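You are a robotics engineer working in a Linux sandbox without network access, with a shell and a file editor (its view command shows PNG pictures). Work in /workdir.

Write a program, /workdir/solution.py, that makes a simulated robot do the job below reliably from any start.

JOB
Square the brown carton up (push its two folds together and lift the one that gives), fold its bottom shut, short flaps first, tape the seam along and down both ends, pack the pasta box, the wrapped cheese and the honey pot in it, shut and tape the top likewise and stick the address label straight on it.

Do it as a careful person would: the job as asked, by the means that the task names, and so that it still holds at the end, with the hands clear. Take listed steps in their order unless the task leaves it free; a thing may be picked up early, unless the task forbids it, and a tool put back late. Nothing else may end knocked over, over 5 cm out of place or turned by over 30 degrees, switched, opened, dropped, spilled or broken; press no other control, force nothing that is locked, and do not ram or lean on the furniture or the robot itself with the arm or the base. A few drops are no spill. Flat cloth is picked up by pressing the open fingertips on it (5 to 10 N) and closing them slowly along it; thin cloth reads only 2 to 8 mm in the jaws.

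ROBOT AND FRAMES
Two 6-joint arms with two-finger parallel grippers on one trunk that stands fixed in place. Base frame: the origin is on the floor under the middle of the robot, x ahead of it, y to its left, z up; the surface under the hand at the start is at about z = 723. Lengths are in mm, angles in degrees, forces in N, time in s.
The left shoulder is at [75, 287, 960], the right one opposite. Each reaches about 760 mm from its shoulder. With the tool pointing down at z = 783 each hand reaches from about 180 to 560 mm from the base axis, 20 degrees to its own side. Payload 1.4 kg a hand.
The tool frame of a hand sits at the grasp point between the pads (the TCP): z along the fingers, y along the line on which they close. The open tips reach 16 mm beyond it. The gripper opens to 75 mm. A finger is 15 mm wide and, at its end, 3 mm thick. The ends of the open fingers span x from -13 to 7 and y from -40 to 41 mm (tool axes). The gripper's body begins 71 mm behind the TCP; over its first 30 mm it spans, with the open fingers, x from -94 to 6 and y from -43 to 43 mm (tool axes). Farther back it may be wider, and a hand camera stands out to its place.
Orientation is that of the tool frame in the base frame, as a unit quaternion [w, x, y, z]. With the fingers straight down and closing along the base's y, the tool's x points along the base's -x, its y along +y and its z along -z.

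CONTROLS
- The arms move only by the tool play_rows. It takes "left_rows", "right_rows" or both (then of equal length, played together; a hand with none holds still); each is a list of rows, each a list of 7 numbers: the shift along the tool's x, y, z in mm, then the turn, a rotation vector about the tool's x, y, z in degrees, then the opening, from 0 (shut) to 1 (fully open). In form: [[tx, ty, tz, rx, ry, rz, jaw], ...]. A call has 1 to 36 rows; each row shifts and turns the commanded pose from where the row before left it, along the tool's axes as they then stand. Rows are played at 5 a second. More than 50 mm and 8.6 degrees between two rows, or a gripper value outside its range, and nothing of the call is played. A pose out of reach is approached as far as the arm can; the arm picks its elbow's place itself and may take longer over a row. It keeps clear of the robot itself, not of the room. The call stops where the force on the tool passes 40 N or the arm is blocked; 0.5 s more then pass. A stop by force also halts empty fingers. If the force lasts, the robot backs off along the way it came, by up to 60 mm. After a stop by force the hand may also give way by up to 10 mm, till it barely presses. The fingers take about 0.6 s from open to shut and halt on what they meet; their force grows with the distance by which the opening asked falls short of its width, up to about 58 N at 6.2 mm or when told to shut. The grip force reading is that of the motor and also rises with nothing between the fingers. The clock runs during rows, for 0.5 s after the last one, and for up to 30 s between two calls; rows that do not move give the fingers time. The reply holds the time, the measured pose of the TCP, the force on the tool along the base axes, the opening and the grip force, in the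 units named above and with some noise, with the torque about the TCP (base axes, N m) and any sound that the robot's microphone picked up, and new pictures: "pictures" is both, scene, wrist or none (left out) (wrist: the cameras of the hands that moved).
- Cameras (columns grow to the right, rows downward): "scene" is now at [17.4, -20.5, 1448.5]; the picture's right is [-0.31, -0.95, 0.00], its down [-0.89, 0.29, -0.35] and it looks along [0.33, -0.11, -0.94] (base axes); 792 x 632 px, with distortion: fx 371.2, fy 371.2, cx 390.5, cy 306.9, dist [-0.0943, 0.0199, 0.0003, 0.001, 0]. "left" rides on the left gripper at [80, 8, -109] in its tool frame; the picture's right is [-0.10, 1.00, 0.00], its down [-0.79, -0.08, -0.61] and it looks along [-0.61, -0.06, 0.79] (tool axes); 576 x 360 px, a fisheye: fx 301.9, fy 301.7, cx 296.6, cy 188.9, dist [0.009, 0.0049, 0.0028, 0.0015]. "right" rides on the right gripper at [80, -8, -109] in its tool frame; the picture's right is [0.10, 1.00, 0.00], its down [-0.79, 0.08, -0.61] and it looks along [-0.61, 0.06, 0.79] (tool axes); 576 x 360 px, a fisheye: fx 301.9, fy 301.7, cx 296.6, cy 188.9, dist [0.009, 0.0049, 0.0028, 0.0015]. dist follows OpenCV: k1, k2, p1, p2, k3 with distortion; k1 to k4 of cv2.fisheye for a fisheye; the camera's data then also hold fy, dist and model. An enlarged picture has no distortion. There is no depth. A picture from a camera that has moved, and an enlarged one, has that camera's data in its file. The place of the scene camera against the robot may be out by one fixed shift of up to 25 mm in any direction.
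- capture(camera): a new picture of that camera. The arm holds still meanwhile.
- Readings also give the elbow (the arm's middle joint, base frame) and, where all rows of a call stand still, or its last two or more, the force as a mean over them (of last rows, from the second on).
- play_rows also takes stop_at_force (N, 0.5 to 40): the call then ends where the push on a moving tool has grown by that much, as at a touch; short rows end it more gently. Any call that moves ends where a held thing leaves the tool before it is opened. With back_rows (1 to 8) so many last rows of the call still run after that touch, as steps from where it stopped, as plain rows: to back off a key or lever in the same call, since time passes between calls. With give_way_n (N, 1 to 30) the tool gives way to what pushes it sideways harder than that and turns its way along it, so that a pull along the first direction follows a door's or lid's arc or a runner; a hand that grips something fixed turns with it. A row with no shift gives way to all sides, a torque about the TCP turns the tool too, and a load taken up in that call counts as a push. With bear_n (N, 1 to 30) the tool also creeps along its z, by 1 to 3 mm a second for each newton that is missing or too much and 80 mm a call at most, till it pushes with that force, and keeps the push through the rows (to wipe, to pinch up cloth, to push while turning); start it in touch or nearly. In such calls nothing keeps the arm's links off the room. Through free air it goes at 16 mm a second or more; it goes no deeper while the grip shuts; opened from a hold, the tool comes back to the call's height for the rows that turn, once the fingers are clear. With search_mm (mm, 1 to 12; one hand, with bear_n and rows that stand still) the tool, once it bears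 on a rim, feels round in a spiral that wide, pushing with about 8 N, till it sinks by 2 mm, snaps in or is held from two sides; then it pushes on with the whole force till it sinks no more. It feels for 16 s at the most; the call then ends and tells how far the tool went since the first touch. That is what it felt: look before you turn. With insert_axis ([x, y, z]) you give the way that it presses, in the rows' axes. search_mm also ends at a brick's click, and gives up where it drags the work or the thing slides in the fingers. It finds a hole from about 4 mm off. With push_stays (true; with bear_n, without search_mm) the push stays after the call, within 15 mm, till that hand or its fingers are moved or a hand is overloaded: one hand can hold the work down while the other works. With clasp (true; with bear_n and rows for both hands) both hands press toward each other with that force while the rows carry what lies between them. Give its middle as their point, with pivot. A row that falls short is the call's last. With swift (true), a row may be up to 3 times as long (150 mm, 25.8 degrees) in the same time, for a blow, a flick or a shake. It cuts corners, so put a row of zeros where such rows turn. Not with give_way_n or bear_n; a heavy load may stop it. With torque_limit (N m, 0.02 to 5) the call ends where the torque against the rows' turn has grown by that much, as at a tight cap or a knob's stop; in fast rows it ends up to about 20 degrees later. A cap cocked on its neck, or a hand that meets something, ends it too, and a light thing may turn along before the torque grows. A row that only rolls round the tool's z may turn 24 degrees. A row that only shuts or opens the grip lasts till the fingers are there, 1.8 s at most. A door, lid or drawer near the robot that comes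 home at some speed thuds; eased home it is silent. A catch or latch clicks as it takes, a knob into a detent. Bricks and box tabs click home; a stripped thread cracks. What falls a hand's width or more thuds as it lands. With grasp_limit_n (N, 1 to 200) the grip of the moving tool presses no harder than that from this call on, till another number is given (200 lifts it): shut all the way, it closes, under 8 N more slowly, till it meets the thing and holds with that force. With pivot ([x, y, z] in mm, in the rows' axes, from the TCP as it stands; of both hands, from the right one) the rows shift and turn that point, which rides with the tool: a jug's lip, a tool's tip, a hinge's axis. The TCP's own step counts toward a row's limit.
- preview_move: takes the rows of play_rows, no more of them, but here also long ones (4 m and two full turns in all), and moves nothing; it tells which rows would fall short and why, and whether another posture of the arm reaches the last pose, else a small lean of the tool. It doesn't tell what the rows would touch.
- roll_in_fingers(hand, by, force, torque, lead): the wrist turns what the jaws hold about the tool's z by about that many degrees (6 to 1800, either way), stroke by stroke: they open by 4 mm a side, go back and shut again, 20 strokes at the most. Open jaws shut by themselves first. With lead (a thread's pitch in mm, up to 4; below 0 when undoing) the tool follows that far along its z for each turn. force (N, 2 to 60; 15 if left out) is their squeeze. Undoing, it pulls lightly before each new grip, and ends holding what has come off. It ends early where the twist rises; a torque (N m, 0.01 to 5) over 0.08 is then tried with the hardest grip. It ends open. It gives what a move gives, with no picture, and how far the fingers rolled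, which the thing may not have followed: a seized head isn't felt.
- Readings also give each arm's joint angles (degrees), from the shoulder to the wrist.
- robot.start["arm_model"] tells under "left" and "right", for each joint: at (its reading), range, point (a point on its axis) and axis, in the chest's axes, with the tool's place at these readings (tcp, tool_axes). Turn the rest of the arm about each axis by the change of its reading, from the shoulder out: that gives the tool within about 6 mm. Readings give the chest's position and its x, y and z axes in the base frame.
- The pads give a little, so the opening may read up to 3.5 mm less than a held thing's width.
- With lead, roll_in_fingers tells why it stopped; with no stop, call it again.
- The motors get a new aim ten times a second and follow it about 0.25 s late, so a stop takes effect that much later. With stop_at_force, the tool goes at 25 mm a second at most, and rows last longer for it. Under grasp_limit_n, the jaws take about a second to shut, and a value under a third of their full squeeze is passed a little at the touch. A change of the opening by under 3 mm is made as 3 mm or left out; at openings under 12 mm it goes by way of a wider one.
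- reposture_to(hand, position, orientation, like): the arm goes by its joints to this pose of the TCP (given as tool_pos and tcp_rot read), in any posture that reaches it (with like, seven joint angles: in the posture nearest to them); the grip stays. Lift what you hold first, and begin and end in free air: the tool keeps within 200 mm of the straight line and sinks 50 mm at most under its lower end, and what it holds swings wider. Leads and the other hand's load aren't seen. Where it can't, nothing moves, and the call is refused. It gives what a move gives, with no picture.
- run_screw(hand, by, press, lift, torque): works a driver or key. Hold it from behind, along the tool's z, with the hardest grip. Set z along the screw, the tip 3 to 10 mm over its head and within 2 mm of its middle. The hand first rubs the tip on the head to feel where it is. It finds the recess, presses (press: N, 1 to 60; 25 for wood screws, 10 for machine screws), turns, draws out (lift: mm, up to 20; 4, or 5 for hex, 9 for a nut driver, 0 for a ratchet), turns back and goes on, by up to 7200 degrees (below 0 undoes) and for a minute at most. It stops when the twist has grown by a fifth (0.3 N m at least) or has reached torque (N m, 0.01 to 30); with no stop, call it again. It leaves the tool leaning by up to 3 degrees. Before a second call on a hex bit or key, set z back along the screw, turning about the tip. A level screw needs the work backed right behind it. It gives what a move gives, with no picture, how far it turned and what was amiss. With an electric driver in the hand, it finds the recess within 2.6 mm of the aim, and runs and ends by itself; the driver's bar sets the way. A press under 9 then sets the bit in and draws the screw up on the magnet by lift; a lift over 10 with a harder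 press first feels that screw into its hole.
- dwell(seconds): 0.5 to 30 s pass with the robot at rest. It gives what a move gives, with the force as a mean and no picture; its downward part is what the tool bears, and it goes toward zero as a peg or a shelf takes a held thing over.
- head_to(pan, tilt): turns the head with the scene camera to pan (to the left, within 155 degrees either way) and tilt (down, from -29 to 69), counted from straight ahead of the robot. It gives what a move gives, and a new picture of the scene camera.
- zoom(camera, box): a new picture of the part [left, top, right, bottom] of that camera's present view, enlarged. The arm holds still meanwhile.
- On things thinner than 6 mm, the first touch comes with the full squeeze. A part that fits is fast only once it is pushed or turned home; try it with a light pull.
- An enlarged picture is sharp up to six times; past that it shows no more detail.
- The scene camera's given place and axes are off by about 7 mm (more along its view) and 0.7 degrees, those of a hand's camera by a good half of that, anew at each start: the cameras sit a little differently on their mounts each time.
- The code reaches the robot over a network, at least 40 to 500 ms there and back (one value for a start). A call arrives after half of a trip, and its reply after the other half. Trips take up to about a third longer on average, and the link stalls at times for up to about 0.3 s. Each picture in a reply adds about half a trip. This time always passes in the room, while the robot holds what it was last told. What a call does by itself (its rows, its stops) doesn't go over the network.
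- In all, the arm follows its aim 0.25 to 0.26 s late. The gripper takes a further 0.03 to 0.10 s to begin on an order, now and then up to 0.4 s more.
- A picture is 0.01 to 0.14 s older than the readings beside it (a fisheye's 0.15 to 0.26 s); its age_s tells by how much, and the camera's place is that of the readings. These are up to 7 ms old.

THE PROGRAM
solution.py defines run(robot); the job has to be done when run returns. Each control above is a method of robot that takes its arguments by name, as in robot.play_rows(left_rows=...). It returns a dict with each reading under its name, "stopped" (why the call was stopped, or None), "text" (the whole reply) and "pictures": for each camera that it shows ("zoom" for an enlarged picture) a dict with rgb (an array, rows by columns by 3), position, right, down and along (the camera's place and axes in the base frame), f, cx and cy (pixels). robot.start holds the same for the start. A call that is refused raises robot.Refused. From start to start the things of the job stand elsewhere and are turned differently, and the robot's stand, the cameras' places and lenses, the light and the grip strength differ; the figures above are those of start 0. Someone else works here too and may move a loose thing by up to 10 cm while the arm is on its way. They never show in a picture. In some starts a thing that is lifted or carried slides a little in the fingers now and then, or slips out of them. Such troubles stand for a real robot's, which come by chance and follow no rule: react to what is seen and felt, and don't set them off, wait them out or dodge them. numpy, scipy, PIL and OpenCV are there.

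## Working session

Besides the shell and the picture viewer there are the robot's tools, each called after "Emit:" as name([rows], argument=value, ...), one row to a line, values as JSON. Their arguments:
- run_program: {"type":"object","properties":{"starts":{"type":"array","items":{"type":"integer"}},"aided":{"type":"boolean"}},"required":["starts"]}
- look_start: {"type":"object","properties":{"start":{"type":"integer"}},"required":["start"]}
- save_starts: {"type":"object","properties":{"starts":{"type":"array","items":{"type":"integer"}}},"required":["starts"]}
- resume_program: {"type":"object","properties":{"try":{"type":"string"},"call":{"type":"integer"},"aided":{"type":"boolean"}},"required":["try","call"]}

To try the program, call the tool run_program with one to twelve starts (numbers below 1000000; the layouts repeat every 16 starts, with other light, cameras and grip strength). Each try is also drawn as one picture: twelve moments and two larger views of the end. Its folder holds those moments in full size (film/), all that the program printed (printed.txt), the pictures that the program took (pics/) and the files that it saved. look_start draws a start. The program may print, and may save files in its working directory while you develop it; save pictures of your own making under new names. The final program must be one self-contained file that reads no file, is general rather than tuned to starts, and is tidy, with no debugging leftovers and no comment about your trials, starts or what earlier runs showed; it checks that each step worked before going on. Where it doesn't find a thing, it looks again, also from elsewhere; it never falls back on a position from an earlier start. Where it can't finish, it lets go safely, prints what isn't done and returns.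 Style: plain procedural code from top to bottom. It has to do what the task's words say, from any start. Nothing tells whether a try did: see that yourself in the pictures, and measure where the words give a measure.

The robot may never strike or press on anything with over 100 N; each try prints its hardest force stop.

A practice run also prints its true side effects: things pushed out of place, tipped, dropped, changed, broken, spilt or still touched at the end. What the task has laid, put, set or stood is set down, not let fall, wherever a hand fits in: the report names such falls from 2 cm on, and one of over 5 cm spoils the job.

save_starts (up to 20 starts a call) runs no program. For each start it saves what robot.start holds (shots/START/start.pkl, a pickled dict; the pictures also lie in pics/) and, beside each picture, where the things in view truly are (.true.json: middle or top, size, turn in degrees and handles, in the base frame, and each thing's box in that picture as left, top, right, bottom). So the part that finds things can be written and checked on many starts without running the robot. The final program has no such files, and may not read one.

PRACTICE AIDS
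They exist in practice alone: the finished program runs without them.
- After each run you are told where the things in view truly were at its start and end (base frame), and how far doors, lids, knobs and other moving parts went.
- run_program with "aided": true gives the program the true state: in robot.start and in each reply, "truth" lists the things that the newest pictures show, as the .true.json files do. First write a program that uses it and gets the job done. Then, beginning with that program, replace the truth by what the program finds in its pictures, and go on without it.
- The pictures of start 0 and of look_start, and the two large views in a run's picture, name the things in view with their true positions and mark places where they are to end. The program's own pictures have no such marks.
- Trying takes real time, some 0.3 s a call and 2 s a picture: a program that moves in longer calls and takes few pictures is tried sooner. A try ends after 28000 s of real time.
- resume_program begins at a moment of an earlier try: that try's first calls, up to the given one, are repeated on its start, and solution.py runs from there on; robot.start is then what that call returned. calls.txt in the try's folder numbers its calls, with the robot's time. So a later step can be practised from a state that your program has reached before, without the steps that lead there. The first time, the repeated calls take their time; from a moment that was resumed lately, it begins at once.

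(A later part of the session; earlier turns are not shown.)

View /workdir/pics/m.png

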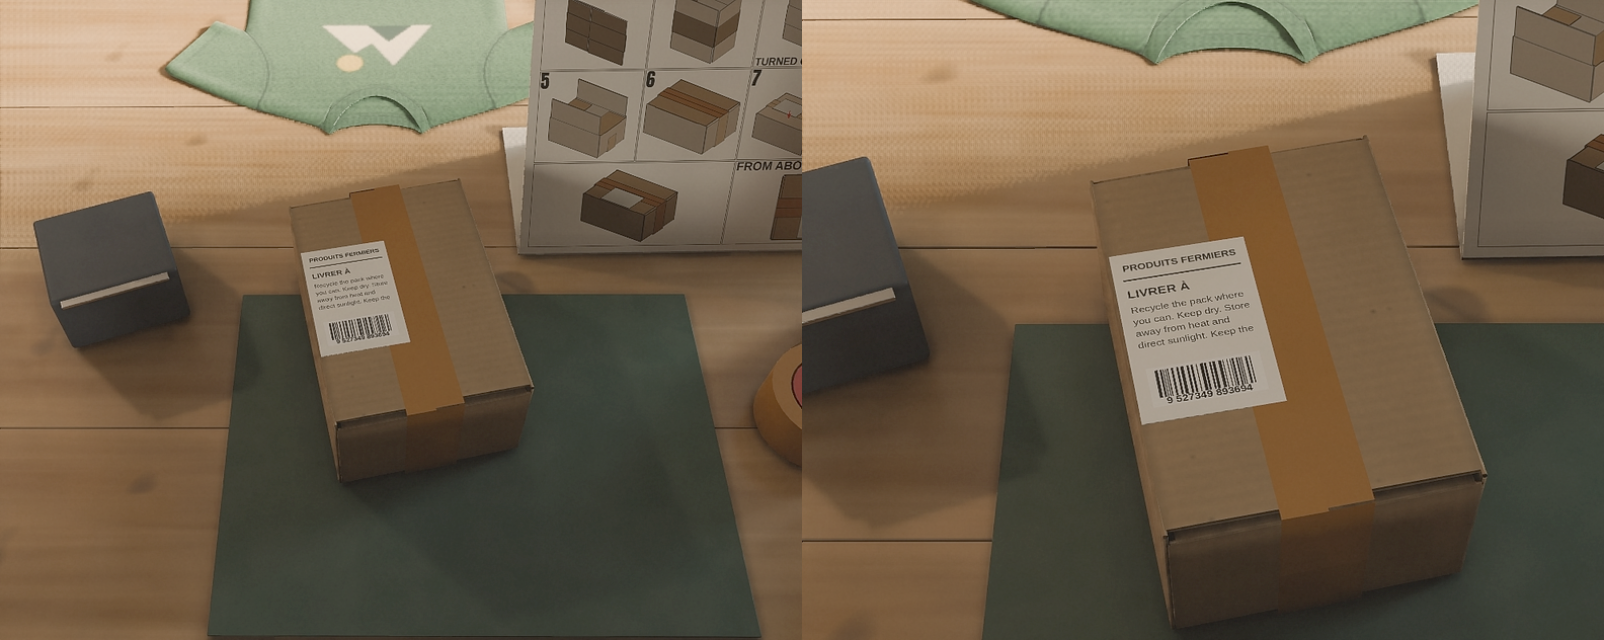

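Emit:
run_program(starts=[500006,500009,500010,500011,500012,500013,500014,500015,500016,500017,500023,500024], aided=false)

```text
start 500006: the program ran to its end; ended at 1405 s after 529 calls; force stops 0; side effects: none; picture: runs/142_start500006/film.png
truly, at the start (base frame, mm): brown carton middle [367.0, 33.0, 725.0], turned -83.0 degrees; pasta box middle [402.0, 379.0, 750.0], turned 109.0 degrees; brown carton inside top [323.0, 27.0, 806.0], turned -83.0 degrees; wrapped cheese middle [277.0, 313.0, 740.0], turned -92.0 degrees; honey pot middle [313.0, -483.0, 751.0], turned 83.0 degrees; address label middle [539.0, 347.0, 795.0], turned -113.0 degrees; brown carton back bottom flap middle [295.0, -137.0, 734.0], turned to 0.0 degrees (shut 90.0, open 0.0); brown carton front bottom flap middle [277.0, 22.0, 725.0], turned to 0.0 degrees (shut 90.0, open 0.0); brown carton left bottom flap middle [276.0, 62.0, 731.0], turned to 0.0 degrees (shut 90.0, open 0.0); brown carton back wall middle [386.0, -126.0, 734.0], turned to 178.0 degrees (shut 90.0, open 0.0); brown carton left wall middle [362.0, 72.0, 731.0], turned to 2.0 degrees (shut 90.0, open 0.0); brown carton back top flap middle [477.0, -115.0, 734.0], turned to 0.0 degrees (shut 90.0, open 0.0); brown carton front top flap middle [458.0, 43.0, 725.0], turned to 0.0 degrees (shut 90.0, open 0.0); brown carton left top flap middle [449.0, 83.0, 731.0], turned to 0.0 degrees (shut 90.0, open 0.0); red tape gun middle [418.0, -326.0, 749.0], turned -1.0 degrees; label feeder middle [563.0, 337.0, 757.0], turned -113.0 degrees
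truly, at the end (base frame, mm): brown carton middle [488.0, 136.0, 775.0], turned 16.0 degrees; wrapped cheese middle [504.0, 79.0, 750.0], turned -164.0 degrees; address label middle [505.0, 98.0, 828.0], turned -74.0 degrees; red tape gun middle [419.0, -328.0, 749.0], turned -2.0 degrees; label feeder middle [563.0, 337.0, 757.0], turned -113.0 degrees
truly, parts that move: brown carton back bottom flap turns from 90 (shut) to 0 (open) degrees: 0 at the start, -4.7 to 90.8 on the way, 90 at the end; brown carton front bottom flap turns from 90 (shut) to 0 (open) degrees: 0 at the start, 0 to 90.9 on the way, 90 at the end; brown carton left bottom flap turns from 90 (shut) to 0 (open) degrees: 0 at the start, 0 to 160.8 on the way, 89.7 at the end; brown carton back wall turns from 90 (shut) to 0 (open) degrees: 178 at the start, 45 to 178 on the way, 91 at the end; brown carton left wall turns from 90 (shut) to 0 (open) degrees: 2 at the start, 2 to 135 on the way, 89 at the end; brown carton back top flap turns from 90 (shut) to 0 (open) degrees: 0 at the start, -48.8 to 90.3 on the way, 90.1 at the end; brown carton front top flap turns from 90 (shut) to 0 (open) degrees: 0 at the start, -51.3 to 90.4 on the way, 90.3 at the end; brown carton left top flap turns from 90 (shut) to 0 (open) degrees: 0 at the start, -2.3 to 159.3 on the way, 97.1 at the end
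The carton is packed, taped and labelled.

start 500009: the program ran to its end; ended at 1349 s after 506 calls; force stops 0; side effects: none; picture: runs/142_start500009/film.png
truly, at the start (base frame, mm): pasta box middle [534.0, 461.0, 750.0], turned 21.0 degrees; brown carton inside top [422.0, 156.0, 806.0], turned -81.0 degrees; wrapped cheese middle [392.0, 469.0, 740.0], turned 20.0 degrees; honey pot middle [387.0, -392.0, 751.0], turned -165.0 degrees; address label middle [647.0, 389.0, 795.0], turned -94.0 degrees; brown carton back bottom flap middle [401.0, -10.0, 734.0], turned to 0.0 degrees (shut 90.0, open 0.0); brown carton front bottom flap middle [376.0, 148.0, 725.0], turned to 0.0 degrees (shut 90.0, open 0.0); brown carton left bottom flap middle [373.0, 188.0, 731.0], turned to 0.0 degrees (shut 90.0, open 0.0); brown carton back wall middle [492.0, 5.0, 734.0], turned to 178.0 degrees (shut 90.0, open 0.0); brown carton left wall middle [459.0, 202.0, 731.0], turned to 2.0 degrees (shut 90.0, open 0.0); brown carton back top flap middle [582.0, 20.0, 734.0], turned to 0.0 degrees (shut 90.0, open 0.0); brown carton front top flap middle [556.0, 178.0, 725.0], turned to 0.0 degrees (shut 90.0, open 0.0); brown carton left top flap middle [546.0, 217.0, 731.0], turned to 0.0 degrees (shut 90.0, open 0.0); red tape gun middle [528.0, -228.0, 749.0], turned 1.0 degrees
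truly, at the end (base frame, mm): brown carton middle [493.0, 137.0, 775.0], turned 14.0 degrees; wrapped cheese middle [507.0, 76.0, 750.0], turned 14.0 degrees; address label middle [506.0, 93.0, 828.0], turned -77.0 degrees
truly, parts that move: brown carton back bottom flap turns from 90 (shut) to 0 (open) degrees: 0 at the start, -5.4 to 90.7 on the way, 90 at the end; brown carton front bottom flap turns from 90 (shut) to 0 (open) degrees: 0 at the start, 0 to 90.7 on the way, 90 at the end; brown carton left bottom flap turns from 90 (shut) to 0 (open) degrees: 0 at the start, 0 to 161.7 on the way, 89.7 at the end; brown carton back wall turns from 90 (shut) to 0 (open) degrees: 178 at the start, 45 to 178 on the way, 92 at the end; brown carton left wall turns from 90 (shut) to 0 (open) degrees: 2 at the start, 2 to 135 on the way, 88 at the end; brown carton back top flap turns from 90 (shut) to 0 (open) degrees: 0 at the start, -49.9 to 90.3 on the way, 90.1 at the end; brown carton front top flap turns from 90 (shut) to 0 (open) degrees: 0 at the start, -48.9 to 90.5 on the way, 90.3 at the end; brown carton left top flap turns from 90 (shut) to 0 (open) degrees: 0 at the start, -2.7 to 158.8 on the way, 96.8 at the end
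The carton is packed, taped and labelled.

start 500010: the program ran to its end; ended at 1364 s after 507 calls; force stops 0; side effects: none; picture: runs/142_start500010/film.png
truly, at the start (base frame, mm): pasta box middle [517.0, 396.0, 750.0], turned 133.0 degrees; brown carton inside top [407.0, 114.0, 806.0], turned -91.0 degrees; wrapped cheese middle [321.0, 364.0, 740.0], turned 144.0 degrees; honey pot middle [398.0, -456.0, 751.0], turned 46.0 degrees; address label middle [665.0, 279.0, 795.0], turned -112.0 degrees; brown carton back bottom flap middle [356.0, -45.0, 734.0], turned to 0.0 degrees (shut 90.0, open 0.0); brown carton front bottom flap middle [360.0, 115.0, 725.0], turned to 0.0 degrees (shut 90.0, open 0.0); brown carton back wall middle [448.0, -47.0, 734.0], turned to 178.0 degrees (shut 90.0, open 0.0); brown carton left bottom flap middle [365.0, 155.0, 731.0], turned to 0.0 degrees (shut 90.0, open 0.0); brown carton left wall middle [452.0, 153.0, 731.0], turned to 2.0 degrees (shut 90.0, open 0.0); brown carton back top flap middle [539.0, -50.0, 734.0], turned to 0.0 degrees (shut 90.0, open 0.0); brown carton front top flap middle [543.0, 110.0, 725.0], turned to 0.0 degrees (shut 90.0, open 0.0); brown carton left top flap middle [540.0, 150.0, 731.0], turned to 0.0 degrees (shut 90.0, open 0.0); red tape gun middle [443.0, -330.0, 749.0], turned 4.0 degrees
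truly, at the end (base frame, mm): brown carton middle [495.0, 135.0, 775.0], turned 14.0 degrees; wrapped cheese middle [510.0, 75.0, 750.0], turned -166.0 degrees; address label middle [510.0, 94.0, 828.0], turned -78.0 degrees; red tape gun middle [444.0, -332.0, 749.0], turned 4.0 degrees
truly, parts that move: brown carton back bottom flap turns from 90 (shut) to 0 (open) degrees: 0 at the start, -5.3 to 90.5 on the way, 90 at the end; brown carton front bottom flap turns from 90 (shut) to 0 (open) degrees: 0 at the start, 0 to 90.5 on the way, 90 at the end; brown carton back wall turns from 90 (shut) to 0 (open) degrees: 178 at the start, 45 to 178 on the way, 92.4 at the end; brown carton left bottom flap turns from 90 (shut) to 0 (open) degrees: 0 at the start, 0 to 161.7 on the way, 89.7 at the end; brown carton left wall turns from 90 (shut) to 0 (open) degrees: 2 at the start, 2 to 135 on the way, 87.6 at the end; brown carton back top flap turns from 90 (shut) to 0 (open) degrees: 0 at the start, -48.5 to 90.3 on the way, 90.1 at the end; brown carton front top flap turns from 90 (shut) to 0 (open) degrees: 0 at the start, -53.3 to 90.5 on the way, 90.3 at the end; brown carton left top flap turns from 90 (shut) to 0 (open) degrees: 0 at the start, -2.2 to 159.9 on the way, 97.5 at the end
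The carton is packed, taped and labelled.

start 500011: the program ran to its end; ended at 1661 s after 543 calls; force stops 0; side effects: none; picture: runs/142_start500011/film.png
truly, at the start (base frame, mm): brown carton middle [423.0, 155.0, 725.0], turned -75.0 degrees; pasta box middle [380.0, 426.0, 750.0], turned 135.0 degrees; brown carton inside top [380.0, 144.0, 806.0], turned -75.0 degrees; wrapped cheese middle [404.0, 553.0, 740.0], turned 29.0 degrees; honey pot middle [355.0, -373.0, 751.0], turned -99.0 degrees; address label middle [521.0, 421.0, 795.0], turned -115.0 degrees; brown carton back bottom flap middle [376.0, -23.0, 734.0], turned to 0.0 degrees (shut 90.0, open 0.0); brown carton front bottom flap middle [334.0, 131.0, 725.0], turned to 0.0 degrees (shut 90.0, open 0.0); brown carton left bottom flap middle [328.0, 171.0, 731.0], turned to 0.0 degrees (shut 90.0, open 0.0); brown carton back wall middle [464.0, 1.0, 734.0], turned to 178.0 degrees (shut 90.0, open 0.0); brown carton left wall middle [412.0, 194.0, 731.0], turned to 2.0 degrees (shut 90.0, open 0.0); red tape gun middle [400.0, -229.0, 749.0], turned 3.0 degrees; brown carton back top flap middle [552.0, 24.0, 734.0], turned to 0.0 degrees (shut 90.0, open 0.0); brown carton front top flap middle [511.0, 179.0, 725.0], turned to 0.0 degrees (shut 90.0, open 0.0); brown carton left top flap middle [497.0, 216.0, 731.0], turned to 0.0 degrees (shut 90.0, open 0.0)
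truly, at the end (base frame, mm): brown carton middle [487.0, 138.0, 775.0], turned 17.0 degrees; wrapped cheese middle [501.0, 79.0, 750.0], turned 17.0 degrees; address label middle [499.0, 99.0, 828.0], turned -72.0 degrees; label feeder middle [545.0, 410.0, 757.0], turned -115.0 degrees; red tape gun middle [402.0, -228.0, 749.0], turned 3.0 degrees
truly, parts that move: brown carton back bottom flap turns from 90 (shut) to 0 (open) degrees: 0 at the start, -5.1 to 90.9 on the way, 90 at the end; brown carton front bottom flap turns from 90 (shut) to 0 (open) degrees: 0 at the start, 0 to 91 on the way, 90 at the end; brown carton left bottom flap turns from 90 (shut) to 0 (open) degrees: 0 at the start, 0 to 160.6 on the way, 89.7 at the end; brown carton back wall turns from 90 (shut) to 0 (open) degrees: 178 at the start, 45 to 178 on the way, 89.9 at the end; brown carton left wall turns from 90 (shut) to 0 (open) degrees: 2 at the start, 2 to 135 on the way, 90.1 at the end; brown carton back top flap turns from 90 (shut) to 0 (open) degrees: 0 at the start, -49.5 to 90.3 on the way, 90.1 at the end; brown carton front top flap turns from 90 (shut) to 0 (open) degrees: 0 at the start, -54.9 to 90.6 on the way, 90.3 at the end; brown carton left top flap turns from 90 (shut) to 0 (open) degrees: 0 at the start, -5.8 to 164 on the way, 100.1 at the end
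Trouble while packing it: the right hand has lost its hold.
The carton is packed, taped and labelled.

start 500012: the program ran to its end; ended at 1566 s after 509 calls; force stops 0; side effects: none; picture: runs/142_start500012/film.png
truly, at the start (base frame, mm): brown carton middle [450.0, 67.0, 725.0], turned -87.0 degrees; pasta box middle [507.0, 426.0, 750.0], turned 89.0 degrees; brown carton inside top [406.0, 65.0, 806.0], turned -87.0 degrees; wrapped cheese middle [390.0, 324.0, 740.0], turned -136.0 degrees; honey pot middle [480.0, -476.0, 751.0], turned -87.0 degrees; address label middle [664.0, 313.0, 795.0], turned -95.0 degrees; brown carton back bottom flap middle [368.0, -97.0, 734.0], turned to 0.0 degrees (shut 90.0, open 0.0); brown carton left bottom flap middle [361.0, 102.0, 731.0], turned to 0.0 degrees (shut 90.0, open 0.0); brown carton front bottom flap middle [359.0, 62.0, 725.0], turned to 0.0 degrees (shut 90.0, open 0.0); brown carton left wall middle [448.0, 107.0, 731.0], turned to 2.0 degrees (shut 90.0, open 0.0); brown carton back wall middle [459.0, -92.0, 734.0], turned to 178.0 degrees (shut 90.0, open 0.0); brown carton left top flap middle [535.0, 112.0, 731.0], turned to 0.0 degrees (shut 90.0, open 0.0); brown carton back top flap middle [550.0, -88.0, 734.0], turned to 0.0 degrees (shut 90.0, open 0.0); brown carton front top flap middle [541.0, 72.0, 725.0], turned to 0.0 degrees (shut 90.0, open 0.0); red tape gun middle [489.0, -322.0, 749.0], turned 0.0 degrees; label feeder middle [689.0, 310.0, 757.0], turned -95.0 degrees
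truly, at the end (base frame, mm): brown carton middle [492.0, 129.0, 775.0], turned 18.0 degrees; wrapped cheese middle [506.0, 69.0, 750.0], turned -162.0 degrees; address label middle [503.0, 86.0, 828.0], turned -73.0 degrees; red tape gun middle [489.0, -322.0, 749.0], turned 0.0 degrees
truly, parts that move: brown carton back bottom flap turns from 90 (shut) to 0 (open) degrees: 0 at the start, -4.9 to 90.8 on the way, 90 at the end; brown carton left bottom flap turns from 90 (shut) to 0 (open) degrees: 0 at the start, 0 to 160.5 on the way, 89.7 at the end; brown carton front bottom flap turns from 90 (shut) to 0 (open) degrees: 0 at the start, -2.4 to 90.7 on the way, 90 at the end; brown carton left wall turns from 90 (shut) to 0 (open) degrees: 2 at the start, 2 to 135 on the way, 91.3 at the end; brown carton back wall turns from 90 (shut) to 0 (open) degrees: 178 at the start, 45 to 178 on the way, 88.7 at the end; brown carton left top flap turns from 90 (shut) to 0 (open) degrees: 0 at the start, -4.4 to 164.1 on the way, 100.2 at the end; brown carton back top flap turns from 90 (shut) to 0 (open) degrees: 0 at the start, -48.7 to 90.3 on the way, 90.1 at the end; brown carton front top flap turns from 90 (shut) to 0 (open) degrees: 0 at the start, -52.6 to 90.5 on the way, 90.3 at the end
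The carton is packed, taped and labelled.

start 500013: the program ran to its end; ended at 266 s after 138 calls; force stops 0; side effects: parcel is still touched; parcel left is still touched; picture: runs/142_start500013/film.png
truly, at the start (base frame, mm): brown carton middle [455.0, 65.0, 725.0], turned -90.0 degrees; pasta box middle [471.0, 286.0, 750.0], turned 88.0 degrees; brown carton inside top [410.0, 65.0, 806.0], turned -90.0 degrees; wrapped cheese middle [341.0, 289.0, 740.0], turned 23.0 degrees; honey pot middle [375.0, -431.0, 751.0], turned 39.0 degrees; address label middle [580.0, 300.0, 795.0], turned -90.0 degrees; brown carton back bottom flap middle [364.0, -95.0, 734.0], turned to 0.0 degrees (shut 90.0, open 0.0); brown carton front bottom flap middle [364.0, 65.0, 725.0], turned to 0.0 degrees (shut 90.0, open 0.0); brown carton left bottom flap middle [368.0, 105.0, 731.0], turned to 0.0 degrees (shut 90.0, open 0.0); brown carton back wall middle [455.0, -95.0, 734.0], turned to 178.0 degrees (shut 90.0, open 0.0); brown carton left wall middle [455.0, 105.0, 731.0], turned to 2.0 degrees (shut 90.0, open 0.0); brown carton back top flap middle [546.0, -95.0, 734.0], turned to 0.0 degrees (shut 90.0, open 0.0); brown carton front top flap middle [546.0, 65.0, 725.0], turned to 0.0 degrees (shut 90.0, open 0.0); brown carton left top flap middle [542.0, 105.0, 731.0], turned to 0.0 degrees (shut 90.0, open 0.0); red tape gun middle [458.0, -320.0, 749.0], turned 0.0 degrees
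truly, at the end (base frame, mm): brown carton middle [418.0, 465.0, 941.0], turned -48.0 degrees; pasta box middle [471.0, 286.0, 750.0], turned 88.0 degrees; brown carton inside top [420.0, 408.0, 1014.0], turned -48.0 degrees; wrapped cheese middle [341.0, 289.0, 740.0], turned 23.0 degrees; honey pot middle [375.0, -431.0, 751.0], turned 39.0 degrees; address label middle [580.0, 300.0, 795.0], turned -90.0 degrees; brown carton left wall middle [398.0, 489.0, 968.0], turned to 2.0 degrees (shut 90.0, open 0.0); brown carton left bottom flap middle [336.0, 427.0, 974.0], turned to 0.1 degrees (shut 90.0, open 0.0); brown carton front bottom flap middle [354.0, 401.0, 948.0], turned to 0.2 degrees (shut 90.0, open 0.0); brown carton left top flap middle [460.0, 550.0, 961.0], turned to 0.2 degrees (shut 90.0, open 0.0); brown carton front top flap middle [483.0, 529.0, 935.0], turned to -0.0 degrees (shut 90.0, open 0.0); brown carton back wall middle [515.0, 361.0, 867.0], turned to 178.0 degrees (shut 90.0, open 0.0); brown carton back bottom flap middle [450.0, 297.0, 874.0], turned to 0.0 degrees (shut 90.0, open 0.0); brown carton back top flap middle [579.0, 425.0, 861.0], turned to -0.3 degrees (shut 90.0, open 0.0); brown carton right bottom flap middle [473.0, 276.0, 847.0], turned to 0.3 degrees (shut 90.0, open 0.0); red tape gun middle [458.0, -320.0, 749.0], turned 0.0 degrees
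truly, parts that move: brown carton back bottom flap turns from 90 (shut) to 0 (open) degrees: 0 at the start, 0 to 0.4 on the way, 0 at the end; brown carton front bottom flap turns from 90 (shut) to 0 (open) degrees: 0 at the start, -0.1 to 0.3 on the way, 0.2 at the end; brown carton left bottom flap turns from 90 (shut) to 0 (open) degrees: 0 at the start, 0 to 0.3 on the way, 0.1 at the end; brown carton back wall turns from 90 (shut) to 0 (open) degrees: 178 at the start, 178 to 178 on the way, 178 at the end; brown carton left wall turns from 90 (shut) to 0 (open) degrees: 2 at the start, 2 to 2.1 on the way, 2 at the end; brown carton back top flap turns from 90 (shut) to 0 (open) degrees: 0 at the start, -0.3 to 0.3 on the way, -0.3 at the end; brown carton front top flap turns from 90 (shut) to 0 (open) degrees: 0 at the start, 0 to 0.5 on the way, -0 at the end; brown carton left top flap turns from 90 (shut) to 0 (open) degrees: 0 at the start, -0.2 to 0.4 on the way, 0.2 at the end
Trouble while squaring the carton up: the flat carton is not to be seen.
Trouble while squaring the carton up: the flat carton is not to be seen.
Trouble while squaring the carton up: the flat carton is not to be seen.
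Trouble while squaring the carton up: the flat carton is not to be seen.
Trouble while squaring the carton up: the flat carton is not to be seen.
Not done: squaring the carton up, standing it up, folding its bottom shut, taping its bottom, turning it over, packing it, folding its top shut, taping its top, sticking the label on.

start 500014: the program ran to its end; ended at 1163 s after 401 calls; force stops 1, the hardest at 43 N; side effects: none; picture: runs/142_start500014/film.png
truly, at the start (base frame, mm): brown carton middle [405.0, 65.0, 725.0], turned -90.0 degrees; pasta box middle [424.0, 338.0, 750.0], turned 160.0 degrees; brown carton inside top [360.0, 65.0, 806.0], turned -90.0 degrees; wrapped cheese middle [283.0, 407.0, 740.0], turned 38.0 degrees; honey pot middle [325.0, -448.0, 751.0], turned -25.0 degrees; address label middle [530.0, 300.0, 795.0], turned -90.0 degrees; brown carton back bottom flap middle [314.0, -95.0, 734.0], turned to 0.0 degrees (shut 90.0, open 0.0); brown carton back wall middle [405.0, -95.0, 734.0], turned to 178.0 degrees (shut 90.0, open 0.0); brown carton front bottom flap middle [314.0, 65.0, 725.0], turned to 0.0 degrees (shut 90.0, open 0.0); brown carton left bottom flap middle [318.0, 105.0, 731.0], turned to 0.0 degrees (shut 90.0, open 0.0); brown carton left wall middle [405.0, 105.0, 731.0], turned to 2.0 degrees (shut 90.0, open 0.0); brown carton back top flap middle [496.0, -95.0, 734.0], turned to 0.0 degrees (shut 90.0, open 0.0); brown carton left top flap middle [492.0, 105.0, 731.0], turned to 0.0 degrees (shut 90.0, open 0.0); brown carton front top flap middle [496.0, 65.0, 725.0], turned to 0.0 degrees (shut 90.0, open 0.0); label feeder middle [556.0, 300.0, 757.0], turned -90.0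 degrees; red tape gun middle [408.0, -320.0, 749.0], turned 0.0 degrees
truly, at the end (base frame, mm): brown carton middle [384.0, 100.0, 854.0], turned -167.0 degrees; pasta box middle [424.0, 338.0, 750.0], turned 160.0 degrees; brown carton inside top [403.0, 20.0, 899.0], turned -167.0 degrees; wrapped cheese middle [283.0, 407.0, 740.0], turned 38.0 degrees; honey pot middle [325.0, -448.0, 751.0], turned -25.0 degrees; address label middle [530.0, 300.0, 795.0], turned -90.0 degrees; red tape gun middle [472.0, -306.0, 749.0], turned -7.0 degrees; label feeder middle [556.0, 300.0, 757.0], turned -90.0 degrees
truly, parts that move: brown carton back bottom flap turns from 90 (shut) to 0 (open) degrees: 0 at the start, -3.4 to 90.9 on the way, 90.9 at the end; brown carton back wall turns from 90 (shut) to 0 (open) degrees: 178 at the start, 45 to 178 on the way, 89.5 at the end; brown carton front bottom flap turns from 90 (shut) to 0 (open) degrees: 0 at the start, 0 to 91.7 on the way, 91.1 at the end; brown carton left bottom flap turns from 90 (shut) to 0 (open) degrees: 0 at the start, -0.6 to 161.6 on the way, 101.7 at the end; brown carton left wall turns from 90 (shut) to 0 (open) degrees: 2 at the start, 2 to 135 on the way, 90.5 at the end; brown carton back top flap turns from 90 (shut) to 0 (open) degrees: 0 at the start, -0.2 to 4.8 on the way, 0.5 at the end; brown carton left top flap turns from 90 (shut) to 0 (open) degrees: 0 at the start, 0 to 0 on the way, 0 at the end; brown carton front top flap turns from 90 (shut) to 0 (open) degrees: 0 at the start, -2.9 to 2.9 on the way, 1.6 at the end
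Trouble while finding the things: the honey pot is not to be seen.
Trouble while taping its bottom: stopped in row 36 (left hand): the force on the tool passed its limit at 43 N (the readings are from after the stop); the commanded pose is now the measured one.
Trouble while taping its bottom: the left arm finds no way.
Trouble while taping its bottom: a pose was out of reach.
Trouble while taping its bottom: the left arm finds no way.
Trouble while taping its bottom: a pose was out of reach.
Not done: taping its bottom, turning it over, packing it, folding its top shut, taping its top, sticking the label on.

start 500015: the program ran to its end; ended at 1474 s after 520 calls; force stops 0; side effects: none; picture: runs/142_start500015/film.png
truly, at the start (base frame, mm): pasta box middle [294.0, 333.0, 750.0], turned 56.0 degrees; brown carton inside top [389.0, 115.0, 806.0], turned -98.0 degrees; wrapped cheese middle [317.0, 467.0, 740.0], turned -90.0 degrees; honey pot middle [435.0, -445.0, 751.0], turned 113.0 degrees; address label middle [511.0, 359.0, 795.0], turned -82.0 degrees; brown carton back bottom flap middle [322.0, -37.0, 734.0], turned to 0.0 degrees (shut 90.0, open 0.0); brown carton back wall middle [412.0, -49.0, 734.0], turned to 178.0 degrees (shut 90.0, open 0.0); brown carton front bottom flap middle [343.0, 121.0, 725.0], turned to 0.0 degrees (shut 90.0, open 0.0); brown carton left bottom flap middle [352.0, 160.0, 731.0], turned to 0.0 degrees (shut 90.0, open 0.0); brown carton back top flap middle [503.0, -62.0, 734.0], turned to 0.0 degrees (shut 90.0, open 0.0); brown carton left wall middle [439.0, 149.0, 731.0], turned to 2.0 degrees (shut 90.0, open 0.0); brown carton front top flap middle [524.0, 97.0, 725.0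], turned to 0.0 degrees (shut 90.0, open 0.0); label feeder middle [537.0, 363.0, 757.0], turned -82.0 degrees; red tape gun middle [429.0, -296.0, 749.0], turned -1.0 degrees; brown carton left top flap middle [526.0, 137.0, 731.0], turned to 0.0 degrees (shut 90.0, open 0.0)
truly, at the end (base frame, mm): brown carton middle [483.0, 133.0, 775.0], turned 18.0 degrees; wrapped cheese middle [499.0, 74.0, 750.0], turned -162.0 degrees; address label middle [494.0, 97.0, 828.0], turned -72.0 degrees; label feeder middle [537.0, 363.0, 757.0], turned -82.0 degrees; red tape gun middle [431.0, -298.0, 749.0], turned -2.0 degrees
truly, parts that move: brown carton back bottom flap turns from 90 (shut) to 0 (open) degrees: 0 at the start, -5.6 to 90.9 on the way, 90 at the end; brown carton back wall turns from 90 (shut) to 0 (open) degrees: 178 at the start, 45 to 178 on the way, 89.7 at the end; brown carton front bottom flap turns from 90 (shut) to 0 (open) degrees: 0 at the start, -0.5 to 91 on the way, 90 at the end; brown carton left bottom flap turns from 90 (shut) to 0 (open) degrees: 0 at the start, 0 to 164 on the way, 89.7 at the end; brown carton back top flap turns from 90 (shut) to 0 (open) degrees: 0 at the start, -53.1 to 90.3 on the way, 90.1 at the end; brown carton left wall turns from 90 (shut) to 0 (open) degrees: 2 at the start, 2 to 135 on the way, 90.3 at the end; brown carton front top flap turns from 90 (shut) to 0 (open) degrees: 0 at the start, -53.8 to 90.7 on the way, 90.3 at the end; brown carton left top flap turns from 90 (shut) to 0 (open) degrees: 0 at the start, -4.9 to 161.9 on the way, 98.9 at the end
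The carton is packed, taped and labelled.

start 500016: the program ran to its end; ended at 1678 s after 600 calls; force stops 0; side effects: none; picture: runs/142_start500016/film.png
truly, at the start (base frame, mm): brown carton middle [355.0, -35.0, 725.0], turned -90.0 degrees; pasta box middle [340.0, 210.0, 750.0], turned -87.0 degrees; brown carton inside top [310.0, -35.0, 806.0], turned -90.0 degrees; wrapped cheese middle [230.0, 200.0, 740.0], turned -147.0 degrees; honey pot middle [317.0, -559.0, 751.0], turned -86.0 degrees; address label middle [480.0, 200.0, 795.0], turned -90.0 degrees; brown carton back wall middle [355.0, -195.0, 734.0], turned to 178.0 degrees (shut 90.0, open 0.0); brown carton back bottom flap middle [264.0, -195.0, 734.0], turned to 0.0 degrees (shut 90.0, open 0.0); brown carton front bottom flap middle [264.0, -35.0, 725.0], turned to 0.0 degrees (shut 90.0, open 0.0); brown carton left wall middle [355.0, 5.0, 731.0], turned to 2.0 degrees (shut 90.0, open 0.0); brown carton left bottom flap middle [268.0, 5.0, 731.0], turned to 0.0 degrees (shut 90.0, open 0.0); brown carton back top flap middle [446.0, -195.0, 734.0], turned to 0.0 degrees (shut 90.0, open 0.0); brown carton front top flap middle [446.0, -35.0, 725.0], turned to 0.0 degrees (shut 90.0, open 0.0); brown carton left top flap middle [442.0, 5.0, 731.0], turned to 0.0 degrees (shut 90.0, open 0.0); red tape gun middle [358.0, -420.0, 749.0], turned 0.0 degrees; label feeder middle [506.0, 200.0, 757.0], turned -90.0 degrees
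truly, at the end (base frame, mm): brown carton middle [436.0, 48.0, 775.0], turned 28.0 degrees; wrapped cheese middle [468.0, -4.0, 750.0], turned -152.0 degrees; address label middle [455.0, 4.0, 828.0], turned -63.0 degrees; red tape gun middle [361.0, -418.0, 749.0], turned 0.0 degrees; carton leaflet middle [649.0, -425.0, 853.0], turned -90.0 degrees; label feeder middle [506.0, 200.0, 757.0], turned -90.0 degrees
truly, parts that move: brown carton back wall turns from 90 (shut) to 0 (open) degrees: 178 at the start, 45 to 178 on the way, 90.6 at the end; brown carton back bottom flap turns from 90 (shut) to 0 (open) degrees: 0 at the start, -5.1 to 90.9 on the way, 90 at the end; brown carton front bottom flap turns from 90 (shut) to 0 (open) degrees: 0 at the start, 0 to 91 on the way, 90 at the end; brown carton left wall turns from 90 (shut) to 0 (open) degrees: 2 at the start, 2 to 135 on the way, 89.4 at the end; brown carton left bottom flap turns from 90 (shut) to 0 (open) degrees: 0 at the start, 0 to 161.9 on the way, 89.7 at the end; brown carton back top flap turns from 90 (shut) to 0 (open) degrees: 0 at the start, -53.3 to 90.3 on the way, 90.1 at the end; brown carton front top flap turns from 90 (shut) to 0 (open) degrees: 0 at the start, -50 to 90.8 on the way, 90.3 at the end; brown carton left top flap turns from 90 (shut) to 0 (open) degrees: 0 at the start, 0 to 162.2 on the way, 98.5 at the end
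The carton is packed, taped and labelled.

start 500017: the program ran to its end; ended at 1391 s after 548 calls; force stops 0; side effects: none; picture: runs/142_start500017/film.png
truly, at the start (base frame, mm): brown carton middle [347.0, -33.0, 725.0], turned -71.0 degrees; pasta box middle [466.0, 378.0, 750.0], turned -25.0 degrees; brown carton inside top [305.0, -48.0, 806.0], turned -71.0 degrees; wrapped cheese middle [313.0, 285.0, 740.0], turned -74.0 degrees; honey pot middle [277.0, -519.0, 751.0], turned 102.0 degrees; address label middle [634.0, 184.0, 795.0], turned -87.0 degrees; brown carton back wall middle [400.0, -184.0, 734.0], turned to 178.0 degrees (shut 90.0, open 0.0); brown carton back bottom flap middle [314.0, -214.0, 734.0], turned to 0.0 degrees (shut 90.0, open 0.0); brown carton back top flap middle [486.0, -154.0, 734.0], turned to 0.0 degrees (shut 90.0, open 0.0); brown carton left top flap middle [416.0, 34.0, 731.0], turned to 0.0 degrees (shut 90.0, open 0.0); brown carton front bottom flap middle [261.0, -63.0, 725.0], turned to 0.0 degrees (shut 90.0, open 0.0); brown carton left wall middle [334.0, 5.0, 731.0], turned to 2.0 degrees (shut 90.0, open 0.0); brown carton left bottom flap middle [251.0, -24.0, 731.0], turned to 0.0 degrees (shut 90.0, open 0.0); brown carton front top flap middle [433.0, -3.0, 725.0], turned to 0.0 degrees (shut 90.0, open 0.0); red tape gun middle [406.0, -376.0, 749.0], turned 0.0 degrees; label feeder middle [660.0, 185.0, 757.0], turned -87.0 degrees
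truly, at the end (base frame, mm): brown carton middle [487.0, 69.0, 775.0], turned 13.0 degrees; wrapped cheese middle [502.0, 7.0, 750.0], turned 13.0 degrees; address label middle [498.0, 30.0, 828.0], turned -79.0 degrees; red tape gun middle [406.0, -376.0, 749.0], turned 0.0 degrees
truly, parts that move: brown carton back wall turns from 90 (shut) to 0 (open) degrees: 178 at the start, 45 to 178 on the way, 89.6 at the end; brown carton back bottom flap turns from 90 (shut) to 0 (open) degrees: 0 at the start, -5.7 to 90.8 on the way, 90 at the end; brown carton back top flap turns from 90 (shut) to 0 (open) degrees: 0 at the start, -49.4 to 90.3 on the way, 90.1 at the end; brown carton left top flap turns from 90 (shut) to 0 (open) degrees: 0 at the start, -1.5 to 156.3 on the way, 95.2 at the end; brown carton front bottom flap turns from 90 (shut) to 0 (open) degrees: 0 at the start, 0 to 90.9 on the way, 90 at the end; brown carton left wall turns from 90 (shut) to 0 (open) degrees: 2 at the start, 2 to 135 on the way, 90.4 at the end; brown carton left bottom flap turns from 90 (shut) to 0 (open) degrees: 0 at the start, 0 to 161.4 on the way, 89.7 at the end; brown carton front top flap turns from 90 (shut) to 0 (open) degrees: 0 at the start, -48.5 to 90.5 on the way, 90.3 at the end
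Trouble while taping its bottom: the right hand has lost its hold.
The carton is packed, taped and labelled.

start 500023: the program ran to its end; ended at 1350 s after 511 calls; force stops 0; side effects: none; picture: runs/142_start500023/film.png
truly, at the start (base frame, mm): brown carton middle [317.0, 16.0, 725.0], turned -84.0 degrees; pasta box middle [403.0, 271.0, 750.0], turned 16.0 degrees; brown carton inside top [273.0, 11.0, 806.0], turned -84.0 degrees; wrapped cheese middle [271.0, 323.0, 740.0], turned -164.0 degrees; honey pot middle [339.0, -452.0, 751.0], turned 59.0 degrees; address label middle [564.0, 333.0, 795.0], turned -112.0 degrees; brown carton front bottom flap middle [226.0, 6.0, 725.0], turned to 0.0 degrees (shut 90.0, open 0.0); brown carton back bottom flap middle [243.0, -153.0, 734.0], turned to 0.0 degrees (shut 90.0, open 0.0); brown carton back wall middle [334.0, -143.0, 734.0], turned to 178.0 degrees (shut 90.0, open 0.0); brown carton left bottom flap middle [226.0, 47.0, 731.0], turned to 0.0 degrees (shut 90.0, open 0.0); brown carton left wall middle [313.0, 56.0, 731.0], turned to 2.0 degrees (shut 90.0, open 0.0); brown carton front top flap middle [408.0, 26.0, 725.0], turned to 0.0 degrees (shut 90.0, open 0.0); brown carton back top flap middle [425.0, -133.0, 734.0], turned to 0.0 degrees (shut 90.0, open 0.0); brown carton left top flap middle [400.0, 65.0, 731.0], turned to 0.0 degrees (shut 90.0, open 0.0); label feeder middle [588.0, 324.0, 757.0], turned -112.0 degrees; red tape gun middle [409.0, -320.0, 749.0], turned 0.0 degrees
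truly, at the end (base frame, mm): brown carton middle [498.0, 125.0, 775.0], turned 14.0 degrees; wrapped cheese middle [511.0, 67.0, 750.0], turned -166.0 degrees; address label middle [510.0, 81.0, 828.0], turned -76.0 degrees; red tape gun middle [417.0, -322.0, 749.0], turned -1.0 degrees; label feeder middle [588.0, 324.0, 757.0], turned -112.0 degrees
truly, parts that move: brown carton front bottom flap turns from 90 (shut) to 0 (open) degrees: 0 at the start, -1.2 to 90.8 on the way, 90 at the end; brown carton back bottom flap turns from 90 (shut) to 0 (open) degrees: 0 at the start, -4.5 to 90.9 on the way, 90 at the end; brown carton back wall turns from 90 (shut) to 0 (open) degrees: 178 at the start, 45 to 178 on the way, 91.5 at the end; brown carton left bottom flap turns from 90 (shut) to 0 (open) degrees: 0 at the start, 0 to 163.8 on the way, 89.7 at the end; brown carton left wall turns from 90 (shut) to 0 (open) degrees: 2 at the start, 2 to 135 on the way, 88.5 at the end; brown carton front top flap turns from 90 (shut) to 0 (open) degrees: 0 at the start, -50.6 to 90.6 on the way, 90.3 at the end; brown carton back top flap turns from 90 (shut) to 0 (open) degrees: 0 at the start, -50 to 90.3 on the way, 90.2 at the end; brown carton left top flap turns from 90 (shut) to 0 (open) degrees: 0 at the start, 0 to 159.4 on the way, 97.1 at the end
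The carton is packed, taped and labelled.

start 500024: the program ran to its end; ended at 622 s after 223 calls; force stops 0; side effects: none; picture: runs/142_start500024/film.png
truly, at the start (base frame, mm): pasta box middle [392.0, 477.0, 750.0], turned -6.0 degrees; brown carton inside top [460.0, 115.0, 806.0], turned -90.0 degrees; wrapped cheese middle [414.0, 325.0, 740.0], turned -175.0 degrees; honey pot middle [376.0, -453.0, 751.0], turned 50.0 degrees; address label middle [630.0, 350.0, 795.0], turned -90.0 degrees; brown carton back bottom flap middle [414.0, -45.0, 734.0], turned to 0.0 degrees (shut 90.0, open 0.0); brown carton front bottom flap middle [414.0, 115.0, 725.0], turned to 0.0 degrees (shut 90.0, open 0.0); brown carton left bottom flap middle [418.0, 155.0, 731.0], turned to 0.0 degrees (shut 90.0, open 0.0); brown carton back wall middle [505.0, -45.0, 734.0], turned to 178.0 degrees (shut 90.0, open 0.0); brown carton left wall middle [505.0, 155.0, 731.0], turned to 2.0 degrees (shut 90.0, open 0.0); brown carton back top flap middle [596.0, -45.0, 734.0], turned to 0.0 degrees (shut 90.0, open 0.0); red tape gun middle [508.0, -270.0, 749.0], turned 0.0 degrees; brown carton left top flap middle [592.0, 155.0, 731.0], turned to 0.0 degrees (shut 90.0, open 0.0); brown carton front top flap middle [596.0, 115.0, 725.0], turned to 0.0 degrees (shut 90.0, open 0.0); label feeder middle [656.0, 350.0, 757.0], turned -90.0 degrees
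truly, at the end (base frame, mm): brown carton middle [394.0, 100.0, 854.0], turned -167.0 degrees; pasta box middle [392.0, 477.0, 750.0], turned -6.0 degrees; brown carton inside top [412.0, 20.0, 899.0], turned -167.0 degrees; wrapped cheese middle [414.0, 325.0, 740.0], turned -175.0 degrees; honey pot middle [376.0, -453.0, 751.0], turned 50.0 degrees; address label middle [630.0, 350.0, 795.0], turned -90.0 degrees; red tape gun middle [347.0, -335.0, 761.0], turned -14.0 degrees
truly, parts that move: brown carton back bottom flap turns from 90 (shut) to 0 (open) degrees: 0 at the start, -4.4 to 90.5 on the way, 53.5 at the end; brown carton front bottom flap turns from 90 (shut) to 0 (open) degrees: 0 at the start, 0 to 90.5 on the way, 53.5 at the end; brown carton left bottom flap turns from 90 (shut) to 0 (open) degrees: 0 at the start, 0 to 162.5 on the way, 99.1 at the end; brown carton back wall turns from 90 (shut) to 0 (open) degrees: 178 at the start, 45 to 178 on the way, 89.5 at the end; brown carton left wall turns from 90 (shut) to 0 (open) degrees: 2 at the start, 2 to 135 on the way, 90.5 at the end; brown carton back top flap turns from 90 (shut) to 0 (open) degrees: 0 at the start, 0 to 5.7 on the way, 2.6 at the end; brown carton left top flap turns from 90 (shut) to 0 (open) degrees: 0 at the start, 0 to 0 on the way, -0 at the end; brown carton front top flap turns from 90 (shut) to 0 (open) degrees: 0 at the start, -3.3 to 1.7 on the way, 0 at the end
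Trouble while taping its bottom: the right hand has lost its hold.
Trouble while taping its bottom: the tape gun is not to be seen.
Trouble while taping its bottom: the tape gun is not to be seen.
Trouble while taping its bottom: the tape gun is not to be seen.
Trouble while taping its bottom: the tape gun is not to be seen.
Not done: taping its bottom, turning it over, packing it, folding its top shut, taping its top, sticking the label on.
```

```bash
cd /workdir; for s in 500013 500014 500024; do echo == $s; awk '{printf "%s:%d%s ",$1,$2,substr($4,1,1)}' runs/142_start$s/calls.txt | sed 's/ \([0-9]*\):/ \1:/g' | cut -c1-1900 | tail -c 1100; echo; ls runs/142_start$s/pics/*.png | xargs -n1 basename | sed 's/.png//; s/_zoom/z/; s/_scene/s/; s/_right/R/; s/_left/L/' | tr '\n' ' '; echo; done
```

```text
== 500013
1:1p 2:2r 3:3p 4:6p 5:7r 6:9p 7:11h 8:11z 9:13z 10:14c 11:20p 12:20c 13:24p 14:24c 15:28p 16:29c 17:34p 18:34c 19:38p 20:38c 21:42p 22:42c 23:46p 24:46c 25:51p 26:51c 27:55p 28:55c 29:59p 30:60c 31:65p 32:65c 33:71p 34:71c 35:76p 36:76c 37:80p 38:80c 39:85p 40:85c 41:90p 42:90c 43:93p 44:94c 45:97p 46:97c 47:102p 48:103c 49:107p 50:107c 51:111p 52:111c 53:116p 54:116z 55:123h 56:124z 57:126z 58:127z 59:129z 60:129z 61:131z 62:131z 63:131z 64:133h 65:133z 66:134z 67:136h 68:136z 69:136z 70:138h 71:139z 72:140z 73:140z 74:145p 75:151p 76:151z 77:153p 78:154p 79:157p 80:158p 81:159p 82:161p 83:162p 84:164p 85:167p 86:169p 87:172p 88:175p 89:177p 90:177z 91:177z 92:180p 93:182p 94:184p 95:187p 96:190p 97:194p 98:194z 99:199p 100:204p 101:204z 102:205z 103:206p 104:208p 105:208z 106:210p 107:212p 108:214p 109:215p 110:217p 111:218p 112:219p 113:222p 114:224p 115:226p 116:229p 117:232p 118:234p 119:234z 120:235z 121:237p 122:240p 123:241p 124:244p 125:248p 126:251p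 127:252z 128:252z 129:254p 130:256p 131:256z 132:257z 133:259p 134:261p 135:261z 136:261z 137:264p 138:265p 

000L 000R 000s 008s 009z 010z 011L 014L 016L 019L 022L 024L 027L 029L 032L 034L 037L 040R 043R 045R 048R 051R 053R 056R 058R 061R 063R 066R 068z 069s 070z 071z 072z 073z 074z 075z 077z 078z 079s 080z 081z 082s 083z 084z 085s 086z 087z 088z 092z 108z 109z 118z 122z 123z 126z 142z 143z 151z 152z 155z 156z 160z 161z 
== 500014
107:239p 108:242p 109:243z 110:245p 111:247p 112:248z 113:251p 114:253p 115:254p 116:257p 117:259p 118:260p 119:263p 120:265p 121:268p 122:272p 123:277p 124:282p 125:284p 126:287p 127:291p 128:296p 129:311d 130:315p 131:316p 132:321p 133:321z 134:336p 135:340p 136:341z 137:344p 138:348p 139:354p 140:356p 141:358p 142:360p 143:363p 144:369p 145:370z 146:379p 147:383p 148:384z 149:386p 150:389p 151:392p 152:398p 153:400p 154:402p 155:404p 156:408p 157:412p 158:413z 159:423p 160:429p 161:430z 162:432p 163:434p 164:436p 165:438p 166:441p 167:443p 168:445p 169:447p 170:470d 171:474p 172:480p 173:486p 174:487z 175:498p 176:499z 177:501p 178:503p 179:505p 180:509p 181:515p 182:517p 183:519p 184:521p 185:523p 186:528p 187:529z 188:538p 189:542p 190:543z 191:545p 192:547p 193:549p 194:551p 195:553p 196:555p 197:574d 198:577p 199:582p 200:587p 201:587z 202:592z 203:594z 204:599p 205:599c 206:602p 207:604p 208:606p 209:607c 210:612p 211:613c 212:617p 213:617z 214:627p 215:629p 216:633p 217:634z 218:643p 219:645p 220:648p 221:649c 222:652p 223:655p 224:657p 225:659p 226:661p 227:663p 228:667p 2

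000L 000R 000s 009s 010z 011z 012L 015L 017L 020L 024L 027L 029L 032L 035L 038L 041L 044R 047R 049R 052R 056R 058R 061R 064R 067R 069R 072R 074z 075s 076z 077z 078z 079z 081z 082z 083z 084z 085s 086z 087z 088s 089z 090z 091s 094z 095z 096z 097z 099z 100z 101z 102z 103z 104z 105z 109z 120z 123z 136z 139z 164z 168z 178z 182z 193z 197z 212z 214z 227z 230z 242z 243z 244z 246R 251R 253R 255z 259z 264R 296z 297z 298z 299z 301R 305R 307R 310z 313R 333z 334z 335z 336z 338R 343R 346R 348z 351R 379z 380z 381z 382z 384R 389R 391R 393z 396R 414z 415z 416z 417z 420R 424R 426R 428z 431R 
== 500024
 102:279p 103:279z 104:290p 105:296p 106:296z 107:299p 108:300p 109:302p 110:304p 111:306p 112:308p 113:310p 114:312p 115:334d 116:339p 117:345p 118:350p 119:351z 120:362p 121:362z 122:364p 123:366p 124:369p 125:375p 126:377p 127:379p 128:381p 129:383p 130:387p 131:387z 132:396p 133:400p 134:401z 135:403p 136:405p 137:407p 138:409p 139:410p 140:412p 141:431d 142:434p 143:438p 144:443p 145:443z 146:448z 147:449z 148:454p 149:455c 150:458p 151:459p 152:461p 153:462c 154:466p 155:467c 156:470p 157:472d 158:474p 159:477p 160:479p 161:480p 162:481r 163:483p 164:483z 165:488z 166:492z 167:492z 168:494h 169:494z 170:503z 171:503z 172:505h 173:506z 174:511z 175:512z 176:514h 177:516p 178:517p 179:518z 180:523z 181:526z 182:527z 183:529h 184:529z 185:537z 186:538z 187:540h 188:540z 189:546z 190:546z 191:548h 192:550p 193:552p 194:552z 195:557z 196:561z 197:561z 198:563h 199:564z 200:572z 201:573z 202:575h 203:575z 204:580z 205:581z 206:583h 207:585p 208:587p 209:587z 210:592z 211:596z 212:596z 213:598h 214:599z 215:607z 216:608z 217:610h 218:610z 219:615z 220:616z 221:618h 222:620p 223:622p 

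000L 000R 000s 008s 009z 010z 011L 014L 016L 019L 022L 024L 027L 030L 033L 035L 038L 041R 044R 046R 049R 052R 055R 057R 060R 063R 065R 068R 070z 072s 073z 074z 075z 076z 077z 079z 080z 081z 082z 083z 084z 088z 113z 117z 130z 134z 149z 152z 163z 166z 179z 180z 181z 184R 188R 190R 200z 201z 202z 203z 204s 205z 206z 207z 208s 209z 210z 211z 212s 215z 216z 217z 218z 219s 220z 221z 222z 223s 224z 225z 226z 227s 230z 231z 232z 233z 234s 235z 236z 237z 238s 239z 240z 241z 242s 245z 246z 247z 248z 249s 250z 251z 252z 253s 254z 255z 256z 257s 
```

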